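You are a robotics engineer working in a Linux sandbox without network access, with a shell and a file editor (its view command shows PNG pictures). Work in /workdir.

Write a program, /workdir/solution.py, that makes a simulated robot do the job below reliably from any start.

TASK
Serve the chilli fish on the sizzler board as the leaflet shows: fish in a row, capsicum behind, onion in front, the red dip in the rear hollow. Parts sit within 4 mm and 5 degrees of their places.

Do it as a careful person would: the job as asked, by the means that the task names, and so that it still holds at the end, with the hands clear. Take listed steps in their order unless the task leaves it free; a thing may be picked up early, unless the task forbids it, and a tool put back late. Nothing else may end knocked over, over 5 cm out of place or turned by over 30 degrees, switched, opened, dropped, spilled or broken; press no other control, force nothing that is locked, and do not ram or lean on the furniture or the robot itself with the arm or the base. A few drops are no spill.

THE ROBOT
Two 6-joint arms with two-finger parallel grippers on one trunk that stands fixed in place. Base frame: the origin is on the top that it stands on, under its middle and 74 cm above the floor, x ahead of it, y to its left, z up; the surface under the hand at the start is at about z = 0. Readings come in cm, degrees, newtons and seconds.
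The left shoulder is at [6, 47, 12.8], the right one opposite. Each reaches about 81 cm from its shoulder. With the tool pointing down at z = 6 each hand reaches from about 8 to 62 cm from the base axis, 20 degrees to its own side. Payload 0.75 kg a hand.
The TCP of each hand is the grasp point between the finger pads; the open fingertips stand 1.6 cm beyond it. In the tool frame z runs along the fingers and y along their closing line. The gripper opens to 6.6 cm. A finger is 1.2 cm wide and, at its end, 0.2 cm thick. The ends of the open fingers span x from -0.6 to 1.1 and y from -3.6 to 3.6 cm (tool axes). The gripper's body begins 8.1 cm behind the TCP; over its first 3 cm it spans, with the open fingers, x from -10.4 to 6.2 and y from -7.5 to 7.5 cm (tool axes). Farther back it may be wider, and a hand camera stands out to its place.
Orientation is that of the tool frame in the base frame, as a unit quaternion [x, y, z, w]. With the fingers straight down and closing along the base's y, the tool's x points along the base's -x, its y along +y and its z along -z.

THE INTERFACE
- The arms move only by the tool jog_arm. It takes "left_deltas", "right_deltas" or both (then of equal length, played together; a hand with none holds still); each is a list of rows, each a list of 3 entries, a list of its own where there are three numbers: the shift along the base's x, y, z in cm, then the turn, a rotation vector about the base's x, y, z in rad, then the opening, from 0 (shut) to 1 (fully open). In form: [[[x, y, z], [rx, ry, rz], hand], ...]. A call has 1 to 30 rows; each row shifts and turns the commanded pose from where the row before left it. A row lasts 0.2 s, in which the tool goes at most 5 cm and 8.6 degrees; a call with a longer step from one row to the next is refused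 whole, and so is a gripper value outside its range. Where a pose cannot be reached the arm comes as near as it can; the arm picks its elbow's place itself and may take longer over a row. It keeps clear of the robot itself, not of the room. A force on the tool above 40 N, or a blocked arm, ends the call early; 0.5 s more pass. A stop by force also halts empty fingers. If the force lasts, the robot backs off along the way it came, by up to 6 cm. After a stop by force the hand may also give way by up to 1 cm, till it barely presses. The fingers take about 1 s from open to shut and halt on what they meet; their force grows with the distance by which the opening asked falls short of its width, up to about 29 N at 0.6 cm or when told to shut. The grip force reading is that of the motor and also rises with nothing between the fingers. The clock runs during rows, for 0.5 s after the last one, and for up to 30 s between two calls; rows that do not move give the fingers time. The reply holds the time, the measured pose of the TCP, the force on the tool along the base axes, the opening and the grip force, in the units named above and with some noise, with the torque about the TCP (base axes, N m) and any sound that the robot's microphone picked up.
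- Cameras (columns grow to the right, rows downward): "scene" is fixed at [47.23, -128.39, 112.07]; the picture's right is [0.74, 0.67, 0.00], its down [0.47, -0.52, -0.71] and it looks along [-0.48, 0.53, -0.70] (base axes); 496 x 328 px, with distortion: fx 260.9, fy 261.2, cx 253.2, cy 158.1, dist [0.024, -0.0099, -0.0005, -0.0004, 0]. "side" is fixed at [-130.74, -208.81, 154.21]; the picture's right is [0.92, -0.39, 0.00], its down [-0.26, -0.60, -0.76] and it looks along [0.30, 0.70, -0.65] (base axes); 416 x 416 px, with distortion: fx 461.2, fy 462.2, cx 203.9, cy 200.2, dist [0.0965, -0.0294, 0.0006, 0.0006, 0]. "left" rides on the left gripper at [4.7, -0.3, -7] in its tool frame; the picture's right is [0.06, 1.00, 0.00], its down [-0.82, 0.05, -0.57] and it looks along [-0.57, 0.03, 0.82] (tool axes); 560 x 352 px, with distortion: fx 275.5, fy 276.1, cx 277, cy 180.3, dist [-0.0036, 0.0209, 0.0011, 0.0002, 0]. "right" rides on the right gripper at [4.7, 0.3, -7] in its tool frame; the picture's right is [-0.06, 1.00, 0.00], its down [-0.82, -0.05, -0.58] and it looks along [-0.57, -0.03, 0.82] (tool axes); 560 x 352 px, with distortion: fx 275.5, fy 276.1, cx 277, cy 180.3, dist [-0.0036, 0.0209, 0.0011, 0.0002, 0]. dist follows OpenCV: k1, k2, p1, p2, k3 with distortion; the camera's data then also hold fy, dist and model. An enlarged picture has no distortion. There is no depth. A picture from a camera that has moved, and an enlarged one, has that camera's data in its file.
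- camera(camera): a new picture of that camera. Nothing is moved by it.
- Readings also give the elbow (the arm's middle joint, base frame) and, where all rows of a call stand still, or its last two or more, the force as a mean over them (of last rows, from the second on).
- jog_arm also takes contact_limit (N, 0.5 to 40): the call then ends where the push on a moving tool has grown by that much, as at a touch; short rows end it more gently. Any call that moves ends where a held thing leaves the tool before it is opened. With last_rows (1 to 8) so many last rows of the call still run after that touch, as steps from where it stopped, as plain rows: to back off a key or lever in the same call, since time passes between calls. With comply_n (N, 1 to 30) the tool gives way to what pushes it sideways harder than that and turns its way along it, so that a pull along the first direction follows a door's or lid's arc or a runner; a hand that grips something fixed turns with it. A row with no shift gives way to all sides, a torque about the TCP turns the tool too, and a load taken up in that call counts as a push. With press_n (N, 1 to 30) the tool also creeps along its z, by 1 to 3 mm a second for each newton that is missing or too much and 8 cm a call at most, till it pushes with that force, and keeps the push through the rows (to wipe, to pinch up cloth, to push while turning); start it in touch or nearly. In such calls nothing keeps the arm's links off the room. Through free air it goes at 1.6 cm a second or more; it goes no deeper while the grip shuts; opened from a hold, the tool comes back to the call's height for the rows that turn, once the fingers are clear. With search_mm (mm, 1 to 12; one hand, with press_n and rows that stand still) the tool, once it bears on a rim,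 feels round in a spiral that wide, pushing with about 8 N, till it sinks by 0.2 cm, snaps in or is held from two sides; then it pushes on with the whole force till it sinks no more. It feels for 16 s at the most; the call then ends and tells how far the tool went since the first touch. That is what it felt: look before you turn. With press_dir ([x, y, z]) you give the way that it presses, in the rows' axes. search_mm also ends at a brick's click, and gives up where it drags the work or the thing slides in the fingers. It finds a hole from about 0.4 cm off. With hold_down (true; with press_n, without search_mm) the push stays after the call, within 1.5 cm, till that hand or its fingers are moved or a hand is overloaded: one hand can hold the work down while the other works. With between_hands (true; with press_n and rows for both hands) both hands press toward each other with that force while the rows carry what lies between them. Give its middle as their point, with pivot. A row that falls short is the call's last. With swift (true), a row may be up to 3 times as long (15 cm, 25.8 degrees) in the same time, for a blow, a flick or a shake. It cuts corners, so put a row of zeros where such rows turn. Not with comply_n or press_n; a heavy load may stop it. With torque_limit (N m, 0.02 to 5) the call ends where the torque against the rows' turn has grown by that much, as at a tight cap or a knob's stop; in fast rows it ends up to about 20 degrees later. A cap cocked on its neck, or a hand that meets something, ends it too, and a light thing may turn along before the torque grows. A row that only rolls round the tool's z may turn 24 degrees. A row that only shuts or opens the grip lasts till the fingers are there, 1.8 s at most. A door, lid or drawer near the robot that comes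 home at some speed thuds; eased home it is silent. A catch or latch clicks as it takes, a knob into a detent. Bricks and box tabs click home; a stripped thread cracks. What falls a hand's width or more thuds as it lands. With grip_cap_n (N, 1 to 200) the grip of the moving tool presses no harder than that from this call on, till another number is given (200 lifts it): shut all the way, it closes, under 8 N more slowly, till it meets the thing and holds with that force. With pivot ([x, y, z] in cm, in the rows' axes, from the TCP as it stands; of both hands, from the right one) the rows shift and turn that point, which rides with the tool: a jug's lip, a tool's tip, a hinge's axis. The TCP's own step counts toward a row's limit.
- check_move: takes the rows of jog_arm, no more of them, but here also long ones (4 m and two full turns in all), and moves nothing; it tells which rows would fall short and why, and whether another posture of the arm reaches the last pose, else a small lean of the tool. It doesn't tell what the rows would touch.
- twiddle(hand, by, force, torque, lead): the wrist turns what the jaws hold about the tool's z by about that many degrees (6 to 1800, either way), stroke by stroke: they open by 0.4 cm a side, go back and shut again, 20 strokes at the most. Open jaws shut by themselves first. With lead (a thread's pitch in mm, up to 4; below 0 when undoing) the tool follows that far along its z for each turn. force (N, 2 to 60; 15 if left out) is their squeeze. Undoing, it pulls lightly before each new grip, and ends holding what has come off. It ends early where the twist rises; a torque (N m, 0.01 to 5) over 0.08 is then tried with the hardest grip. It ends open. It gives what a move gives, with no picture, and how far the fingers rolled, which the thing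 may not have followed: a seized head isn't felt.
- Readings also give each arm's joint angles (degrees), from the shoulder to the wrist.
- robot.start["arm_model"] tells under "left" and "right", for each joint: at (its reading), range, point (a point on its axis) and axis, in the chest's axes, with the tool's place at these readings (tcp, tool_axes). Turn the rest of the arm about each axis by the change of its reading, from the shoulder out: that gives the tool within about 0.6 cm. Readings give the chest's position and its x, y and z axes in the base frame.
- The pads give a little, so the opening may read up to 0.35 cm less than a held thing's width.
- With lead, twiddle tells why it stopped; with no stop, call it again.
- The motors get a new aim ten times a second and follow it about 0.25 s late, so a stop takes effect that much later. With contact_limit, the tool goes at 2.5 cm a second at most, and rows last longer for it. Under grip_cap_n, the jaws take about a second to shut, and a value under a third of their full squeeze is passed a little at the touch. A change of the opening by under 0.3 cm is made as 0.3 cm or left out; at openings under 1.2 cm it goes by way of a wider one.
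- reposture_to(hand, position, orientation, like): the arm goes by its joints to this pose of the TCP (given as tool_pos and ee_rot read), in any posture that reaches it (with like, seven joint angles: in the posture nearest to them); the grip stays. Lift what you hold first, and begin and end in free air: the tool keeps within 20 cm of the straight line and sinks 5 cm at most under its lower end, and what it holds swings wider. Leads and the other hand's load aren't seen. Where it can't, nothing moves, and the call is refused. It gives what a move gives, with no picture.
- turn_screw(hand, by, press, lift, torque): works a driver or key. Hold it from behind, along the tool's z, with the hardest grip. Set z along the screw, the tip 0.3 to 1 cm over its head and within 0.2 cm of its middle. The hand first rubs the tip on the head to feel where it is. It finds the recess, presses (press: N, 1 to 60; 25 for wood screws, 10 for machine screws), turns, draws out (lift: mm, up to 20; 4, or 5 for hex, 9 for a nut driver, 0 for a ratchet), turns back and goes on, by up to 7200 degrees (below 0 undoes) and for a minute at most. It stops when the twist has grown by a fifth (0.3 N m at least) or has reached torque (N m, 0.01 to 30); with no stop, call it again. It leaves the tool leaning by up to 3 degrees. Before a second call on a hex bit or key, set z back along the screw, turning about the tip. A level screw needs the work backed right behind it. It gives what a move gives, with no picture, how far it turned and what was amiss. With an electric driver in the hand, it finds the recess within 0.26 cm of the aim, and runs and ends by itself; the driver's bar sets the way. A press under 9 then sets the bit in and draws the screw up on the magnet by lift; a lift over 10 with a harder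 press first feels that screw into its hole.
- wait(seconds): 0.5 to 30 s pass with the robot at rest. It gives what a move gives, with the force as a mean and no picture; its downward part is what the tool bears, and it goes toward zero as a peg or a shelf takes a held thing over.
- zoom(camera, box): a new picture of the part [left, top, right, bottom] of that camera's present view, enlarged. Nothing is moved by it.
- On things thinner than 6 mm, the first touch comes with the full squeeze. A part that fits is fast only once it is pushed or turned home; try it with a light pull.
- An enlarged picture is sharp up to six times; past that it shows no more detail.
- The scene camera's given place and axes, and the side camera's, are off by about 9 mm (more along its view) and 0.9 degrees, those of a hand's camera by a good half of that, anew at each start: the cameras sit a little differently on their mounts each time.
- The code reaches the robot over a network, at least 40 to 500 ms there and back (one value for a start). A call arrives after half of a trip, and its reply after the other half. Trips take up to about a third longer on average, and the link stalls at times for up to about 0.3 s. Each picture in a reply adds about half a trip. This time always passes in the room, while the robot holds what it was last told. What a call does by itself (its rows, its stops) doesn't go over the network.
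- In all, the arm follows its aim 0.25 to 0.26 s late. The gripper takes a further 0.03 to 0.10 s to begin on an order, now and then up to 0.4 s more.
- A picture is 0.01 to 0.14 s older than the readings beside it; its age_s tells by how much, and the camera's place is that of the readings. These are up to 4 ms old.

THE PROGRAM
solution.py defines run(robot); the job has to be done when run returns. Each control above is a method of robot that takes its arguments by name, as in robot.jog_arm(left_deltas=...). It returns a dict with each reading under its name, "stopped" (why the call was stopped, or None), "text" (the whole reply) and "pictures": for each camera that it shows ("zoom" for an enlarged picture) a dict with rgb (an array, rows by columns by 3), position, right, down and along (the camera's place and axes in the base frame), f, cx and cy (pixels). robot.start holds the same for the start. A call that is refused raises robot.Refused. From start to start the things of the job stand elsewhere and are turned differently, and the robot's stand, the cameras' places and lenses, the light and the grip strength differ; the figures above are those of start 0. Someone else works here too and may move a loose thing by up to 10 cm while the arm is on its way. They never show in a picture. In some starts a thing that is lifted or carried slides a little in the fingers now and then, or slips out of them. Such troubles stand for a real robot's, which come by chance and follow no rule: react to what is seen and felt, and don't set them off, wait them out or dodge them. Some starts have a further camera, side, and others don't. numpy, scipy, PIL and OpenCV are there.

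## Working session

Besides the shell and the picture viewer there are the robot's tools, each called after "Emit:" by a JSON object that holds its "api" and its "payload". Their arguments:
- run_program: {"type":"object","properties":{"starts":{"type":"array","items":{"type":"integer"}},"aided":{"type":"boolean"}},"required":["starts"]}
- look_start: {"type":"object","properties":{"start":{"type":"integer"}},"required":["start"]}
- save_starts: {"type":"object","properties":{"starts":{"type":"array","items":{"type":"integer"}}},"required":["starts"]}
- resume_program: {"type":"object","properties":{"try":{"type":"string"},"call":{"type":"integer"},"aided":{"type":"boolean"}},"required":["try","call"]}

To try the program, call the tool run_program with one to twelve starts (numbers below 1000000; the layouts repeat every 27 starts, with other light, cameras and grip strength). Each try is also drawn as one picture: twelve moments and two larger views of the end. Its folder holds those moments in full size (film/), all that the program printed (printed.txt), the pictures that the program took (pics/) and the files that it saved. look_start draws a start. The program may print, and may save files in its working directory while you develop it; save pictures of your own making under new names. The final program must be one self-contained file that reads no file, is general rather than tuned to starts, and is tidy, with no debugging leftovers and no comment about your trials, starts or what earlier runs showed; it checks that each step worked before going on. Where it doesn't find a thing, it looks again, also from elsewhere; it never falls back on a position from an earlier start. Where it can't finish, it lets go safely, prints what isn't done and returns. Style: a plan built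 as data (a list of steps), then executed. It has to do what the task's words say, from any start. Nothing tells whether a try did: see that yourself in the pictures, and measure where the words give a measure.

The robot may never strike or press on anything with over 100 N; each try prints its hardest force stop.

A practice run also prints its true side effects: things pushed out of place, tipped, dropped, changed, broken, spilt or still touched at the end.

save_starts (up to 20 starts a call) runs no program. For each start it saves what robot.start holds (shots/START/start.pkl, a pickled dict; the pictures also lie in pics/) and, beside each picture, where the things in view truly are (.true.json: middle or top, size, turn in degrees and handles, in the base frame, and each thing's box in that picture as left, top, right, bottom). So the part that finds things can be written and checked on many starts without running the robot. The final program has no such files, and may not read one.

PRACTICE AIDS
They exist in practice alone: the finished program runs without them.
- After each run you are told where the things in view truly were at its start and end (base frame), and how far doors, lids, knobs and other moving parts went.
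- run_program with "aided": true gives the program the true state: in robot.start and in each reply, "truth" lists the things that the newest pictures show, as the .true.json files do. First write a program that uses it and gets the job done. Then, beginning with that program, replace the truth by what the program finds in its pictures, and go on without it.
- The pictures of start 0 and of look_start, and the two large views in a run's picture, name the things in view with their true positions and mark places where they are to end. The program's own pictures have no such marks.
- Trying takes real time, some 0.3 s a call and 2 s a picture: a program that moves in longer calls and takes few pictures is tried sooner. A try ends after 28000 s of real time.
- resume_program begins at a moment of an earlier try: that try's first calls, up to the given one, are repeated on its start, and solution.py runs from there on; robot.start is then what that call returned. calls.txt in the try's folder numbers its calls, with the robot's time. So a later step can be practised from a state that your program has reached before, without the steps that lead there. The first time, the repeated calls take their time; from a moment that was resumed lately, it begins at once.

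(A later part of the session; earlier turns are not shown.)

```bash
cd /workdir && cat src/55_kinds.py src/65_route.py src/80_plan.py
```

```text
# ------------------------------------------------------------------ kinds of things and how to take them

TIP = np.array([0.3, 0.0, 1.6])

# How far a finger opens beyond a thing, how far it then keeps from others (below 0: it may ease them aside),
# and what that costs in a plan.
Room = collections.namedtuple("Room", "opening keep cost")
ROOMS = [Room(0.7, 0.35, 0.0), Room(0.45, 0.2, 0.6), Room(0.27, 0.1, 2.0), Room(0.2, 0.0, 7.0), Room(0.2, -0.3, 10.0)]

Grip = collections.namedtuple("Grip", "tool pinch width cost")
Blot = collections.namedtuple("Blot", "colour length width z x")


def hand_cloud(gap, shut):
    """Points on the lower faces of the hand, and where its fingertips pass as they close from gap to shut."""
    finger = [block(np.linspace(-0.3, 0.95, 4), (shut / 2, (shut + gap) / 4 + 0.1), [TIP[2]])]
    for rise in (0, 0.3, 0.6, 1.0, 1.5, 2.0, 2.7, 3.5, 5.0):
        xs = np.linspace(-0.3 - 0.37 * rise, 0.95 + 0.2 * rise, 4)
        finger += [block(xs, [gap / 2 + 0.2 + 0.43 * rise], [TIP[2] - rise]), block(xs[::3], [gap / 2], [TIP[2] - rise])]
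    finger = np.vstack(finger)
    body = block(np.linspace(-10.4, 6.2, 6), np.linspace(-7.5, 7.5, 6), [-8.1])
    return np.vstack([finger, finger * [1, -1, 1], body, block((3, 6.5), (-2.5, 0, 2.5), [-6])])


def pinches(point, yaw, width, tips, cost=0.0, roll=0.0, leans=range(-30, 31, 10)):
    """Grips that close on a point of a thing, along its y turned by yaw and roll, from both sides and leaning.

    tips gives, for some heights of the fingertips over the thing's foot, what they cost in a plan.
    """
    grips = []
    for tip, extra in tips.items():
        pinch = np.r_[point[:2], max(point[2], tip + 0.25)]
        line = flat(*pinch, yaw) @ pose(rotation=turn([np.radians(roll), 0, 0]))
        for lean in leans:
            sine, cosine = np.sin(np.radians(lean)), np.cos(np.radians(lean))
            aside = 0.5 * sine
            depth = (pinch[2] - tip - abs(0.6 * sine) + aside * sine) / cosine
            pad = TIP + [aside, 0, -depth]
            price = cost + extra + lean ** 2 / (200 if lean > 0 else 150 if roll else 400)
            grips += [Grip(line @ tool_pose((0, 0, 0), side, lean) @ pose(-pad), pinch, width, price) for side in (0, 180)]
    return grips


def layers(points, heights):
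    """The outlines of a rounded body, each with the height that it reaches."""
    hulls = [cv2.convexHull(np.float32(points[points[:, 2] >= low, :2]))[:, 0] for low in (0, *heights[:-1])]
    return [at_height(hull, high) for hull, high in zip(hulls, heights)]


class Kind:
    """What is known of a kind of thing.

    shape is its outline in a close picture, afar that in a survey, and blot the patch of colour that it is
    found by. levels are its tops and hollows, later ones drawn over earlier ones. bears tells whether others
    stand on it, and turns in how many ways it looks the same. A kind that may tumble has a body, which is its
    shape from all sides, and lies, the turns from which the search for its pose begins. A kind that is seated
    in a hollow may brush the hollow's edge with the fingers, is rubbed to and fro till it sinks in, and is
    let go from a small drop.
    """

    def __init__(self, name, count, shape, blot, levels, grips=(), force=5, bears=False, turns=1, body=None, lies=(),
                 afar=None, brush=0.0, rubs=(), drop=0.0):
        self.name, self.count, self.shape, self.blot, self.levels = name, count, shape, blot, levels
        self.grips, self.force, self.bears, self.turns, self.afar = grips, force, bears, turns, afar or shape
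        self.body, self.lies, self.brush, self.rubs, self.drop = body, lies, brush, rubs, drop
        self.cloud = np.vstack([*levels, *(level * [0.85, 0.85, 0] for level in levels)])
        self.middle = np.array([blot.x, 0, blot.z])
        self.hands = [np.array([place(grip.tool, hand_cloud(opening(grip, room), grip.width)) for grip in grips])
                      for room in ROOMS]

    def may_lie_on(self, other):
        if other.name == self.name or (self.name, other.name) == ("spoon", "dish"):
            return False
        return other.bears or self.lies is other.lies is PIECE_LIES


class Tumbled(Kind):
    """A thing that has come to lie at a pose in its level frame. It is taken where its kind's first grip pinches it."""

    def __init__(self, kind, lie):
        grip = kind.grips[0]
        self.lie, self.points = lie, place(lie, kind.cloud if kind.turns > 1 else kind.body.points)
        pinch, top, leans = place(lie, grip.pinch), self.points[:, 2].max(), range(-45, 40, 10)
        tips = {max(pinch[2] - 0.7, 0.3): 0, max(pinch[2] - 0.3, 0.5): 0.8}
        ends = pinches(pinch, 90, grip.width - 0.1, tips, leans=leans)
        sides = pinches(self.points.mean(0), 0, np.ptp(self.points[:, 1]), tips, 3.0)
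        super().__init__(kind.name, 0, Posed(kind.body, lie), kind.blot._replace(z=place(lie, kind.middle)[2]),
                         layers(self.points, (top - 0.6, top - 0.3, top)), ends + sides)

    def righted(self, most):
        """Its pose over a floor when it is rolled toward upright, by so many degrees at the most."""
        roll = np.clip(np.arctan2(self.lie[1, 2], self.lie[2, 2]), *np.radians([-most, most]))
        frame = pose(rotation=turn([roll, 0, 0])) @ pose(-self.middle)
        return moved(frame, (0.1 - place(frame, self.points)[:, 2].min()) * UP)


def opening(grip, room):
    return min(grip.width + 2 * room.opening, FULL_GAP)


def lies(sides, tilts):
    """Turns by some rolls and pitches, each way round."""
    return [flat(yaw=side) @ pose(rotation=turn(np.radians([*tilt, 0]))) for side in sides for tilt in tilts]


PIECE_LIES = lies((0, 180), [(roll, 0) for roll in range(0, 360, 45)] + [(0, 35), (0, -35)])


def chunk(name, colour, fringe):
    skin = Skin(chunk_arch(), colour, fringe)
    corners = pinches((0, 1.0, 0.8), 90, 3.8, {0.25: 0, 0.45: 1.0}, 0.2)
    flanks = pinches((0, 0.35, 0.8), 90, 3.65, {0.25: 0}, 1.5, leans=(-10, 0, 10))
    across = pinches((0, 0, 1.4), 0, 2.45, {0.5: 0, 0.85: 0.3, 1.1: 0.8, 1.35: 2.5})
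    return Kind(name, 2, skin, Blot("is " + name, 3.3, 2.2, 1.2, 0), layers(skin.points, (1.1, 1.4, 1.7)),
                flanks + corners + across, body=chunk_body("is " + name), lies=PIECE_LIES)


def fish():
    skin, tips = fish_skin(), {0.4: 0, 0.65: 0.3, 1.0: 0.8, 1.45: 4.0}
    lengthwise = [pinches((0, y, 1.3), 90, 4.55, tips, cost) for y, cost in ((0.35, 0), (0, 0.6), (0.7, 0.7))]
    across = [pinches((x, 0.08, 1.3), 0, 3.3, tips, cost) for x, cost in ((0, 0.2), (-0.6, 0.8), (0.6, 0.8))]
    return Kind("fish", 5, skin, Blot("is fish", 4.2, 3.0, 1.2, 0), layers(skin.points, (1.6, 1.9, 2.2, 2.45)),
                sum(lengthwise + across, []), body=skin, lies=PIECE_LIES)


def lime():
    rim = Patch(circle(1.935), 2.2, "pith", 0.25)
    return Kind("lime", 1, rim, Blot("is lime", 3.9, 3.9, 2.0, 0), [at_height(circle(2.03), 2.2)],
                pinches((0, 0, 1.9), 0, 4.05, {1.1: 0, 1.5: 1.0}), turns=24, body=rim,
                lies=lies([0], [(0, 0)]) + lies((0, 90, 180, 270), [(28, 0)]), afar=Patch(circle(1.625), 2.15, "flesh", 0.25))


def spoon():
    handle = [pinches((x, 0, 0.9), 0, 1.4, {0.4: 0, 0.75: 1.0, 1.1: 2.5}, cost) for x, cost in ((2.3, 0), (3.8, 1.0))]
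    neck = pinches((-0.7, 0, 0.7), 0, 0.75, {0.45: 0}, 5.0)
    levels = [at_height(rounded_box(6, 0.75, 0.3) + [-2, 0], 1.2), at_height(circle(1.0) * [2.7, 1.9] + [-6.7, 0], 1.2),
              at_height(rounded_box(8.7, 1.35, 0.2) + [5.03, 0], 1.42)]
    return Kind("spoon", 1, Spoon(), Blot("is handle", 8.6, 1.6, 1.0, 5.03), levels, sum(handle, neck), force=15)


def dip(name, shape):
    return Kind(name + " dip", 1, shape, Blot("is " + name, 4.8, 4.8, 2.7, 0), [at_height(circle(2.8), 3.4)],
                pinches((0, 0, 3.3), 0, 5.6, {2.2: 0}), force=10, turns=24)


# The hollows of the board, as x, y, z and yaw in its frame.
DISH_SEAT = (-4.5, 2.6, 1.4, 0)
SPOON_SEAT = (-4.8, -7.8, 1.4, 0)
HOLLOWS = {"chilli dip": (13.8, 6.8, 1.4, 0), "soy dip": (13.8, -0.2, 1.4, 0), "lime": (13.8, -7.0, 1.4, 0)}

KINDS = {kind.name: kind for kind in [
    Kind("board", 1, BOARD_SHAPE, Blot("is wood", 36.6, 22, 2.0, 0),
         [at_height(rounded_box(36.6, 22, 1.3), 2.0), place(flat(*DISH_SEAT), at_height(rounded_box(22.8, 13.9, 1.5), 0)),
          place(flat(*SPOON_SEAT), at_height(rounded_box(20, 4.4, 1), 0)),
          *(place(flat(*seat), at_height(circle(radius), 0)) for seat, radius in zip(HOLLOWS.values(), (2.3, 2.3, 1.8)))],
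         bears=True, turns=2),
    Kind("tray", 2, Patch(rounded_box(24, 30, 1.6), 1.3, "pale"), Blot("is tray", 24, 30, 1.0, 0),
         [at_height(rounded_box(24, 30, 1.6), 1.3), at_height(rounded_box(23.3, 29.3, 1.3), 0.4)], bears=True, turns=2),
    Kind("dish", 1, Leaf(LEAF_EDGE, 0.45, "leaf"), Blot("is leaf", 18.8, 10.2, 0.45, 0),
         [at_height(rounded_box(26.6, 4.4, 0.5), 2.0), at_height(rounded_box(23.4, 14.5, 2), 2.0),
          at_height(rounded_box(21.7, 12.8, 1.4), 0.45)],
         [grip for wall in (1, -1) for roll, cost in ((18, 0), (10, 3), (2, 7))
          for grip in pinches((0, 6.75 * wall, 1.3), 0, 0.7, {0.55: 0}, cost, -roll * wall, range(-35, 36, 5))],
         force=200, bears=True, brush=0.45, rubs=[(0, 0), (0, -0.45), (0, 0.4)], drop=0.25),
    dip("chilli", Dip(2.62, "bright red", -0.45)),
    dip("soy", Dip(2.79, "dark", 0.2)),
    chunk("capsicum", "green", -0.5),
    chunk("onion", "purple", -0.3),
    fish(),
    lime(),
    spoon(),
]}


# ------------------------------------------------------------------ choosing grips and ways

# A place for a thing: its pose on the bearer that it is measured against, and what using it costs in a plan.
Station = collections.namedtuple("Station", "bearer frame cost")
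Leg = collections.namedtuple("Leg", "arm grip start end cost")

LEG_COST = 5.0
BOARD_RESTS = [(9.2, -7.7), (9.6, 8.2)]
TRAY_RESTS = [(x, y) for x in (-7.5, 0, 7.5) for y in (-10, -3.5, 3.5, 10)]


def rests(scene, thing, relief):
    """Free, level places on the board and the trays where a thing can wait for another grip."""
    spots = [(bearer, spot) for bearer in scene.all("board") for spot in BOARD_RESTS]
    spots += [(bearer, spot) for bearer in scene.all("tray") for spot in TRAY_RESTS]
    inside = np.vstack([thing.kind.cloud * share for share in (1.1, 0.7, 0.4)])
    floors, stations = Relief([bearer.levels() for bearer in scene.bearers(thing.kind)]), []
    for bearer, spot in spots:
        for yaw in range(0, 360, 30):
            frame = bearer.frame @ flat(*spot, 0, yaw)
            frame[2, 3] = floors.top(frame[:3, 3])
            footprint = place(frame, inside)
            even = relief.top(footprint, 0.35).max() - floors.top(place(frame, inside * 0.6)).min() < 0.05
            if even and frame[2, 3] in (np.float32(0.4), 2.0):
                stations.append(Station(bearer, frame, 0.0))
    return stations


def room_costs(kind, frames, grips, relief):
    """For grips on a thing at some poses, the index of the most room that the hand finds; len(ROOMS) for none."""
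    rooms = np.full(len(grips), len(ROOMS))
    for index in reversed(range(len(ROOMS))):
        chosen = np.flatnonzero(rooms == index + 1)
        points = kind.hands[index][grips[chosen]] @ frames[chosen, :3, :3].transpose(0, 2, 1) + frames[chosen, None, :3, 3]
        clear = (points[..., 2] + kind.brush > relief.top(points, ROOMS[index].keep) + 0.12).all(1)
        rooms[chosen[clear]] = index
    return rooms


def room_for(kind, frame, grip, relief):
    index = room_costs(kind, frame[None], np.array([[other is grip for other in kind.grips].index(True)]), relief)[0]
    return ROOMS[index] if index < len(ROOMS) else None


def shunned(tools, mishaps, spread=1):
    """A cost on tool poses near those at which something went wrong."""
    cost = np.zeros(tools.shape[:-2])
    for mishap in mishaps:
        distance = np.linalg.norm(tools[..., :3, 3] - mishap[:3, 3], axis=-1)
        twist = np.linalg.norm(tools[..., :3, :3] - mishap[:3, :3], axis=(-2, -1))
        cost += 2.5 * np.exp(-((distance / 0.7) ** 2 + (twist / 0.4) ** 2) / spread ** 2)
    return cost


def first_leg(scene, arms, thing, goal, mishaps):
    """The first pick and put of the cheapest route that takes a thing to a station, by way of rests if need be.

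    A tumbled thing is rolled over at a rest instead, best on a free part of a tray.
    """
    kind, relief = thing.kind, scene.relief(thing)
    turns = [flat(yaw=yaw) for yaw in np.arange(kind.turns) * 360 / kind.turns]
    between = rests(scene, thing, relief)
    if isinstance(kind, Tumbled):
        rolls = [(kind.righted(80), 0.0), (kind.righted(66), 1.5)]
        ends = [Station(rest.bearer, rest.frame @ roll, cost + 6 * (relief.top(rest.frame[:3, 3], 4.0) > 0.5))
                for roll, cost in rolls for rest in between]
    else:
        ends = [goal._replace(frame=goal.frame @ spin) for spin in turns]
    stations = [Station(None, thing.frame @ spin, np.inf) for spin in turns] + ends + between
    starts, goals = slice(0, len(turns)), slice(len(turns), len(turns) + len(ends))
    frames = np.array([station.frame for station in stations])
    tools = frames[:, None] @ np.array([grip.tool for grip in kind.grips])
    costs = np.array([2 * np.maximum(arm.strain(tools), arm.strain(moved(tools, 5 * UP))) for arm in arms])
    where, which = np.nonzero(np.isfinite(costs).any(0))
    rooms = np.concatenate([room_costs(kind, frames[where[first:first + 500]], which[first:first + 500], relief)
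                            for first in range(0, len(where) + 1, 500)])
    costs[:, where, which] += np.array([room.cost for room in ROOMS] + [np.inf])[rooms]
    costs += shunned(tools, mishaps) + [grip.cost / 2 + LEG_COST / 2 for grip in kind.grips]
    extra = np.array([station.cost for station in stations])
    to_go = np.full(len(stations), np.inf)
    for _ in range(4):
        to_go[goals] = 0
        onward = costs + (to_go + extra)[:, None]
        to_go = (costs + onward.min(1, keepdims=True)).min((0, 2))
    total = costs[:, starts] + onward.min(1, keepdims=True)
    arm, start, grip = np.unravel_index(total.argmin(), total.shape)
    return Leg(arms[arm], kind.grips[grip], frames[start], stations[onward[arm, :, grip].argmin()], total.min())


# ------------------------------------------------------------------ the plan

# What goes on what, its seat there (x, y, z, yaw), and how many cm and degrees it may be off.
Step = collections.namedtuple("Step", "what on seat shift twist")

PLAN = [
    Step("dish", "board", DISH_SEAT, 0.22, 1.6),
    *(Step("fish", "dish", (4.1 * slot, 0, 0.5, 90), 0.22, 2.8) for slot in range(-2, 3)),
    *(Step("capsicum", "dish", (x, 4.1, 0.5, 0), 0.22, 2.8) for x in (-4.5, 4.5)),
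    *(Step("onion", "dish", (x, -4.1, 0.5, 0), 0.22, 2.8) for x in (-4.5, 4.5)),
    *(Step(dip, "board", HOLLOWS[dip], 0.22, 2.8) for dip in ("soy dip", "chilli dip")),
    Step("spoon", "board", SPOON_SEAT, 0.22, 2.5),
    Step("lime", "board", HOLLOWS["lime"], 0.22, 2.8),
]


def run(robot):
    waiter = Waiter(robot, PLAN)
    for stage in (waiter.work, waiter.leave):
        try:
            stage()
        except (Trouble, robot.Refused) as trouble:
            print("Cannot go on:", trouble)
    for step in PLAN:
        if step not in waiter.served:
            reason = waiter.troubles.get(step, "it was not reached")
            print("Not done: %s on the %s at (%.1f, %.1f): %s" % (step.what, step.on, *step.seat[:2], reason))
```

```bash
cd /workdir && cat src/60_scene.py src/45_sight.py
```

```text
# ------------------------------------------------------------------ the table and what is on it

class Thing:
    def __init__(self, kind, frame):
        self.kind, self.frame = kind, frame
        self.upright = not kind.lies        # whether it is known not to have tumbled

    def cloud(self):
        return place(self.frame, self.kind.cloud)

    def levels(self):
        return [place(self.frame, level) for level in self.kind.levels]

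    def outside(self, spot):
        """How far a spot lies outside of the thing, seen from above; below 0 within it."""
        hull = cv2.convexHull(np.float32(self.cloud()[:, :2]))
        return -cv2.pointPolygonTest(hull, (float(spot[0]), float(spot[1])), True)


class Relief:
    """A map of heights, from the levels of some bodies."""
    cell, corner, size = 0.1, np.array([0.0, -80.0]), (800, 1600)

    def __init__(self, bodies):
        self.maps = {0: np.zeros(self.size, np.float32)}
        for levels in bodies:
            layer = np.zeros(self.size, np.float32)
            for level in levels:
                corners = np.int32((level[:, :2] - self.corner) / self.cell * 16)[:, ::-1]
                cv2.fillConvexPoly(layer, np.ascontiguousarray(corners), float(level[:, 2].max()), shift=4)
            np.maximum(self.maps[0], layer, out=self.maps[0])

    def top(self, points, keep=0):
        """The greatest height within keep cm of points; the least if keep is below 0."""
        if keep not in self.maps:
            spread = cv2.dilate if keep > 0 else cv2.erode
            self.maps[keep] = spread(self.maps[0], disc(2 * round(abs(keep) / self.cell) + 1))
        cells = np.clip(np.rint((points[..., :2] - self.corner) / self.cell), 0, np.array(self.size) - 1).astype(int)
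        return self.maps[keep][cells[..., 0], cells[..., 1]]


def cloth_levels(views):
    """The outline of the napkin, as something to keep the fingers off."""
    overhead = Overhead(views, "is cloth", 0.5)
    labels, count = ndimage.label(ndimage.binary_opening(closed(np.float32(overhead.value)) > 0.5, iterations=5))
    sizes = np.bincount(labels.ravel())[1:]
    if count == 0 or sizes.max() * overhead.cell ** 2 < 80:
        return []
    return [at_height(cv2.convexHull(np.float32(overhead.grid[labels == sizes.argmax() + 1][:, :2]))[:, 0], 0.9)]


class Scene:
    """The things on the table as last seen, all standing level at the height of what is under them.

    With tumbled, a patch of the right colour counts as a thing even if the upright outline does not fit it.
    """

    def __init__(self, views, before=None, tumbled=False):
        self.things, self.fixtures = [], before.fixtures if before else []
        for kind in KINDS.values():
            self.find(kind, views, before.all(kind.name) if before else [])
            if self.all("board") and not self.fixtures:
                shoulders = [at_height(circle(13) + view.arm.shoulder[:2], 1.1) for view in (views[0], views[-1])]
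                self.fixtures = [shoulders, self.leaflet_levels(), cloth_levels(views)]
        for kind in KINDS.values():
            if tumbled and kind.lies and kind.name in self.missing():
                self.add(kind, [(score, patch) for patch, score in self.patches(kind, views, 0.12)])

    def all(self, name):
        return [thing for thing in self.things if thing.kind.name == name]

    def one(self, name):
        if not self.all(name):
            raise Trouble("the %s is not to be seen" % name)
        return self.all(name)[0]

    def missing(self):
        return [name for name, kind in KINDS.items() if len(self.all(name)) < kind.count]

    def leaflet_levels(self):
        """The leaflet leans back behind the board: steps that keep the hands out of that space."""
        x, y = self.one("board").frame[:2, 3]
        return [at_height(rounded_box(40, 44, 1) + [x + 36 + 0.72 * z, y], z + 1) for z in range(26)]

    def relief(self, without=None):
        return Relief(self.fixtures + [thing.levels() for thing in self.things if thing is not without])

    def bearers(self, kind):
        """The things that one of a kind may stand on."""
        return [thing for thing in self.things if thing.kind.bears and thing.kind is not kind and kind.grips]

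    def bearer_of(self, thing):
        """What a thing stands on, or else the bearer nearest to it."""
        spot = place(thing.frame, thing.kind.middle)
        return min(self.bearers(thing.kind), key=lambda bearer: (max(bearer.outside(spot), 0), -bearer.frame[2, 3]))

    def standing(self, kind, frame):
        """A pose set level on what lies under it."""
        spread = block((-0.25, 0, 0.25), (-0.25, 0, 0.25), [0]) * [kind.blot.length, kind.blot.width, 0]
        foot = place(frame, kind.middle + spread)
        result = levelled(frame, kind.middle)
        result[2, 3] = np.median(Relief([thing.levels() for thing in self.bearers(kind)]).top(foot))
        return result

    def in_front(self, thing):
        """The clouds of the things that may hide some of a thing."""
        return [other.cloud() for other in self.things
                if other is not thing and other.kind.grips and not (other.kind.bears and thing.kind.grips)]

    def patches(self, kind, views, least, besides=None):
        """The free patches that have a kind's colour and size, each with its score of at least so much."""
        blot, found = kind.blot, []
        floor = Relief([thing.levels() for thing in self.bearers(kind)]).top(Overhead.grid)
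        overhead = Overhead(views, blot.colour, ndimage.median_filter(floor, 7) + blot.z)
        if kind.grips:
            green = kind.name in ("dish", "lime", "capsicum")
            overhead.value[Relief(self.fixtures).top(overhead.grid, 0.8) > (0 if green else 1)] = 0
            sweeps = [[0] if kind.turns > 2 else range(0, 180, 5 if blot.length > 6 else 20)]
        else:
            sweeps = [range(-135, -45, 3), range(-45, 45, 3)]
        for yaws in sweeps:
            found += [(frame, score) for frame, score in overhead.find(blot.length, blot.width, yaws, kind.count + 8)
                      if score > least and not self.taken(kind, frame, besides)][:kind.count + 1]
        return found

    def find(self, kind, views, earlier):
        """Adds the things of a kind that the views show: where they last were, or else where their colour is."""
        fits = [self.refine(kind, thing.frame, views) for thing in earlier]
        candidates = [(found.share ** 2, found.frame) for found in fits if found.share > 0.5]
        note("keep", kind.name, np.array([found.share for found in fits]))  #DBG
        if sum(found.share > 0.7 for found in fits) < kind.count:
            for patch, score in self.patches(kind, views, 0.3):
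                found = self.settle(kind, patch, views)
                note("find", kind.name, "%.2f" % score, patch[:2, 3], "%.2f" % found.share)  #DBG
                if found.share > 0.45:
                    candidates.append((score * found.share, found.frame))
        self.add(kind, candidates)

    def add(self, kind, candidates):
        """Adds the things of a kind that are still missing, at the free poses with the best scores."""
        for _, frame in sorted(candidates, key=lambda candidate: -candidate[0]):
            if kind.name in self.missing() and not self.taken(kind, frame @ flat(kind.blot.x)):
                self.things.append(Thing(kind, self.standing(kind, frame)))

    def taken(self, kind, patch, besides=None):
        """Whether a patch of colour belongs to a fixture or to a thing already found."""
        spot = patch[:3, 3]
        if self.fixtures and Relief(self.fixtures).top(spot) > 1:
            return True
        rivals = [thing for thing in self.things if thing is not besides and not kind.may_lie_on(thing.kind)]
        return any(thing.outside(spot) < 0.3 for thing in rivals)

    def refine(self, kind, frame, views):
        """Fits a kind's outline near a pose, in the views that show that place best."""
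        chosen = nearest(views, place(frame, kind.middle), 3 if kind.grips else 10)
        for reach in (1.0, 0.5):
            found = fit(kind.afar, chosen, self.standing(kind, frame), (1, 1, 0.1, 0.005, 0.005, 0.3), reach,
                        self.in_front(Thing(kind, frame)), kind.middle)
            frame = found.frame
        return found

    def settle(self, kind, patch, views):
        """Fits a kind's outline, either way round, to a patch of its colour."""
        fits = [self.refine(kind, patch @ flat(yaw=side) @ flat(-kind.blot.x), views)
                for side in ((0, 180) if kind.turns == 1 else (0,))]
        if kind.name == "spoon":
            return max(fits, key=lambda found: edge_strength(
                BOWL_SHAPE, nearest(views, place(found.frame, BOWL_SHAPE.points.mean(0))), found.frame))
        return max(fits, key=lambda found: found.share)

    def examine(self, thing, views):
        """Finds, from some close views, how a thing lies that may have tumbled."""
        kind, fits = thing.kind, []
        patches = [patch for patch, _ in self.patches(kind, views, 0.12, thing) if apart(patch, thing.frame) < 4]
        if not patches:
            raise Trouble("the %s is not where it was" % kind.name)
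        others = [other.cloud() for other in self.things if other.kind.turns > 2 and other is not thing]
        for lie in kind.lies:
            frame = self.standing(kind, patches[0]) @ pose(kind.middle) @ lie @ pose(-kind.middle)
            for reach in (1.0, 0.5):
                found = fit(kind.body, views, frame, (0.8, 0.8, 0.6, 0.3, 0.3, 0.3), reach, others, kind.middle)
                frame = found.frame
            fits.append(found)
        found = max(fits, key=lambda found: found.share + 0.03 * (tilt_of(found.frame) < 12))
        note("   examine", kind.name, "best %.2f tilt %d" % (found.share, tilt_of(found.frame)), "upright %.2f" % max([0] + [f.share for f in fits if tilt_of(f.frame) < 12]), found.frame[:3, 3], truly(views[-1], thing, found.frame))  #DBG
        if found.share < 0.5:
            raise Trouble("it cannot be made out how the %s lies" % kind.name)
        axis = found.frame[:3, 0] if kind.turns == 1 else np.cross(UP, found.frame[:3, 2])
        level = flat(*place(found.frame, kind.middle), np.degrees(np.arctan2(axis[1], axis[0])))
        thing.frame = self.standing(kind, level)
        lie = inverse(thing.frame) @ found.frame
        thing.upright = tilt_of(lie) < 12 and lie[2, 3] < 0.7
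        if not thing.upright:
            thing.kind = Tumbled(kind, lie)

    def align(self, view, bearer, spot):
        """Corrects the arm's drift so that, round a spot, a bearer shows where it is known to stand. Gives the doubt."""
        pivot = place(inverse(bearer.frame), spot)
        sigma, others = (0.3, 0.3, 0.15, 0.01, 0.01, 0.01), self.in_front(bearer)
        found = best((fit(bearer.kind.shape, [view], bearer.frame, sigma, reach, others, pivot) for reach in (0.8, 0.3)), 0.7)
        note("   align", bearer.kind.name, "%.2f %d %.2f" % found[1:], offset(bearer.frame @ pose(pivot), found.frame @ pose(pivot)) * [1, 1, 1, 57, 57, 57])  #DBG
        if bearer.kind.name == "tray":
            if found.count < 40 or np.linalg.norm(place(found.frame, pivot) - spot) > 0.6:
                return np.inf
        elif found.share < 0.4 and found.count > 30:
            raise Trouble("the %s is not where it was" % bearer.kind.name)
        if found.share < 0.55:
            return np.inf
        view.arm.drift = bearer.frame @ inverse(found.frame) @ view.arm.drift
        view.update()
        return found.doubt

    def sight(self, thing, view, reach=0.7, search=False):
        """Fits a standing thing in a view, where it was last seen or, with search, a little to any side."""
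        kind, others = thing.kind, self.in_front(thing)
        sigma = (0.6, 0.6, 0.12, 0.01, 0.01, 0.2 if kind.turns == 1 else 0.001)
        shifts = at_height(np.r_[[[0, 0]], circle(0.9, 6)[:6 * search]], 0)
        return best((fit(kind.shape, [view], moved(thing.frame, shift), sigma, reach, others, kind.middle)
                     for shift in shifts), 0.68)


def nearest(views, spot, count=3):
    """The views that show a spot from nearest and most steeply."""
    def merit(view):
        ring = spot + at_height(circle(2.5, 8), 0)
        return view.sees(ring).mean() ** 2 * unit(view.eye - spot)[2] ** 3 / np.linalg.norm(view.eye - spot)
    return sorted(views, key=merit)[-count:]


# ------------------------------------------------------------------ finding and measuring

Match = collections.namedtuple("Match", "points normals pixels expected")
Fit = collections.namedtuple("Fit", "frame share count doubt")


def match_outline(shape, view, frame, reach, blocked=None):
    """Pairs the outline of a shape at a pose with the edges that a view shows near it."""
    points, normals = shape.outline(view, frame)
    field = view.colour(shape.colour_at(frame))
    visible, found, pixels = find_edges(view, field, place(frame, points), normals, reach, blocked)
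    return Match(points[found], normals[found], pixels[found], visible.sum())


def cover(view, clouds):
    """The pixels behind the fingers and behind other things, which are given as convex clouds of points."""
    mask = np.zeros(view.hidden.shape, np.uint8)
    for cloud in clouds:
        if view.local(cloud)[:, 2].mean() > 2:
            cv2.fillConvexPoly(mask, cv2.convexHull(np.int32(np.clip(view.project(cloud), -20000, 20000))), 1)
    return np.maximum(view.hidden, cv2.dilate(mask, np.ones((5, 5), np.uint8)))


def fit(shape, views, guess, sigma, reach=0.5, others=(), pivot=(0, 0, 0)):
    """The pose at which a shape's outline lies on the edges in some views, within reach cm of a guess.

    sigma tells how far the guess may be off at the shape's pivot: three shifts and three turns (rad).
    The result also tells what share of the outline in view fits, how many of its points are in view,
    and by how many cm a pixel's error could move the pivot sideways.
    """
    frame, about, fringe = guess, pose(pivot), shape.fringe
    scales = [view.focal / np.linalg.norm(view.eye - place(guess, pivot)) for view in views]
    covers = [cover(view, others) for view in views]
    for width in (reach, reach, reach / 2, min(reach / 3, 0.2), 0.12):
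        reaches = [max(3, round(width * scale)) for scale in scales]
        matches = [match_outline(shape, view, frame, *rest) for view, *rest in zip(views, reaches, covers)]
        for _ in range(2):
            blocks, errors = [], []
            for view, match in zip(views, matches):
                points = place(frame, match.points)
                slope = view.slope(points, match.normals)
                blocks.append(np.c_[slope, np.cross(points - place(frame, pivot), slope), np.ones(len(points))])
                errors.append(((view.project(points) - match.pixels) * match.normals).sum(1) + fringe)
            errors = np.concatenate(errors)
            prior = np.r_[offset(guess @ about, frame @ about), fringe - shape.fringe]
            step = robust_step(np.vstack(blocks), errors, max(reaches) / 3, prior, [*sigma, 0.4])
            frame, fringe = shifted(frame @ about, step[:6]) @ inverse(about), fringe + step[6]
    fitting = np.exp(-0.5 * (errors / max(1.3, 0.06 * max(scales))) ** 2)
    jacobian = np.vstack(blocks) * fitting[:, None]
    spread = np.linalg.inv(jacobian.T @ jacobian + np.diag(np.r_[sigma, 0.4] ** -2))[:2, :2]
    count = sum(match.expected for match in matches)
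    return Fit(frame, fitting.sum() / max(count, 20), count, np.linalg.norm(spread, 2) ** 0.5)


def best(fits, enough):
    """Goes through fits till the share is enough. A later one is preferred only if it is clearly better."""
    found = None
    for other in fits:
        if found is None or other.share > found.share + 0.07:
            found = other
        if found.share > enough:
            break
    return found


class Trace(Shape):
    """The outline of a thing just as one view showed it. It holds for later views from the same side."""

    def __init__(self, shape, view, frame, others):
        match = match_outline(shape, view, frame, 4, cover(view, others))
        rays = at_height((match.pixels - view.centre) / view.focal, 1)
        self.points = place(inverse(frame) @ view.frame, rays * view.local(place(frame, match.points))[:, 2:])
        self.normals, self.colour = match.normals, shape.colour_at(frame)

    def outline(self, view, frame):
        return self.points, self.normals


def edge_strength(shape, views, frame):
    """How clearly an outline shows as an edge, whether the inside is the darker or the lighter."""
    strengths = [0.0]
    for view in views:
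        points, normals = shape.outline(view, frame)
        points = place(frame, points)
        steps = np.arange(-4, 4.1)[:, None] * view.focal / np.linalg.norm(view.eye - frame[:3, 3]) / 12
        lines = view.project(points)[:, None] + steps * normals[:, None]
        strengths += list(np.abs(np.diff(sample(view.colour(shape.colour), lines))).max(1)[view.sees(points)])
    return np.percentile(strengths, 35)


class Overhead:
    """A map of one colour seen from above, pieced together from views."""
    cell = 0.4
    grid = np.stack(np.broadcast_arrays(*np.meshgrid(np.arange(8, 62, cell), np.arange(-72, 76, cell)), 0.0), -1)

    def __init__(self, views, colour, heights):
        points = self.grid + np.asarray(heights)[..., None] * UP
        total, self.seen = np.zeros(points.shape[:2]), np.zeros(points.shape[:2])
        for view in views:
            pixels = view.project(points)
            steep = np.clip(unit(view.eye - points)[..., 2] - 0.45, 0, 1)
            weight = (sample(view.hidden, pixels, 1) < 0.5) * steep ** 4
            total += weight * sample(view.colour(colour), pixels)
            self.seen += weight
        self.value = total / (self.seen + 1e-12)

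    def find(self, length, width, yaws, count, border=1.1):
        """The level poses at which the colour best fills a box and not its border, each with its score up to 1."""
        votes = np.float32(np.where(self.seen > 1e-7, 2 * self.value - 1, 0 if length > 15 else -1))
        half = int((np.hypot(length, width) / 2 + border) / self.cell) + 2
        grid = np.stack(np.meshgrid(*[np.arange(-half, half + 1) * self.cell] * 2), -1)
        radius, scores = min(length / 2, width / 2, 2.5), []
        for yaw in yaws:
            local = np.abs(grid @ flat(yaw=yaw)[:2, :2]) - [length / 2 - radius, width / 2 - radius]
            beyond = np.linalg.norm(np.maximum(local, 0), axis=-1) + np.minimum(local.max(-1), 0) - radius
            inside, outside = (beyond < 0) & (beyond > -3), (beyond > border / 3) & (beyond < border * 4 / 3)
            kernel = np.float32(inside / inside.sum() - outside / outside.sum()) / 2
            scores.append(cv2.filter2D(votes, -1, kernel, borderType=cv2.BORDER_CONSTANT))
        best, turns, found = np.max(scores, 0), np.argmax(scores, 0), []
        for _ in range(count):
            spot = np.unravel_index(best.argmax(), best.shape)
            found.append((flat(*self.grid[spot][:2], 0, yaws[turns[spot]]), best[spot]))
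            best[np.linalg.norm(self.grid - self.grid[spot], axis=-1) < max(2.6, length / 2)] = -1
        return found
```

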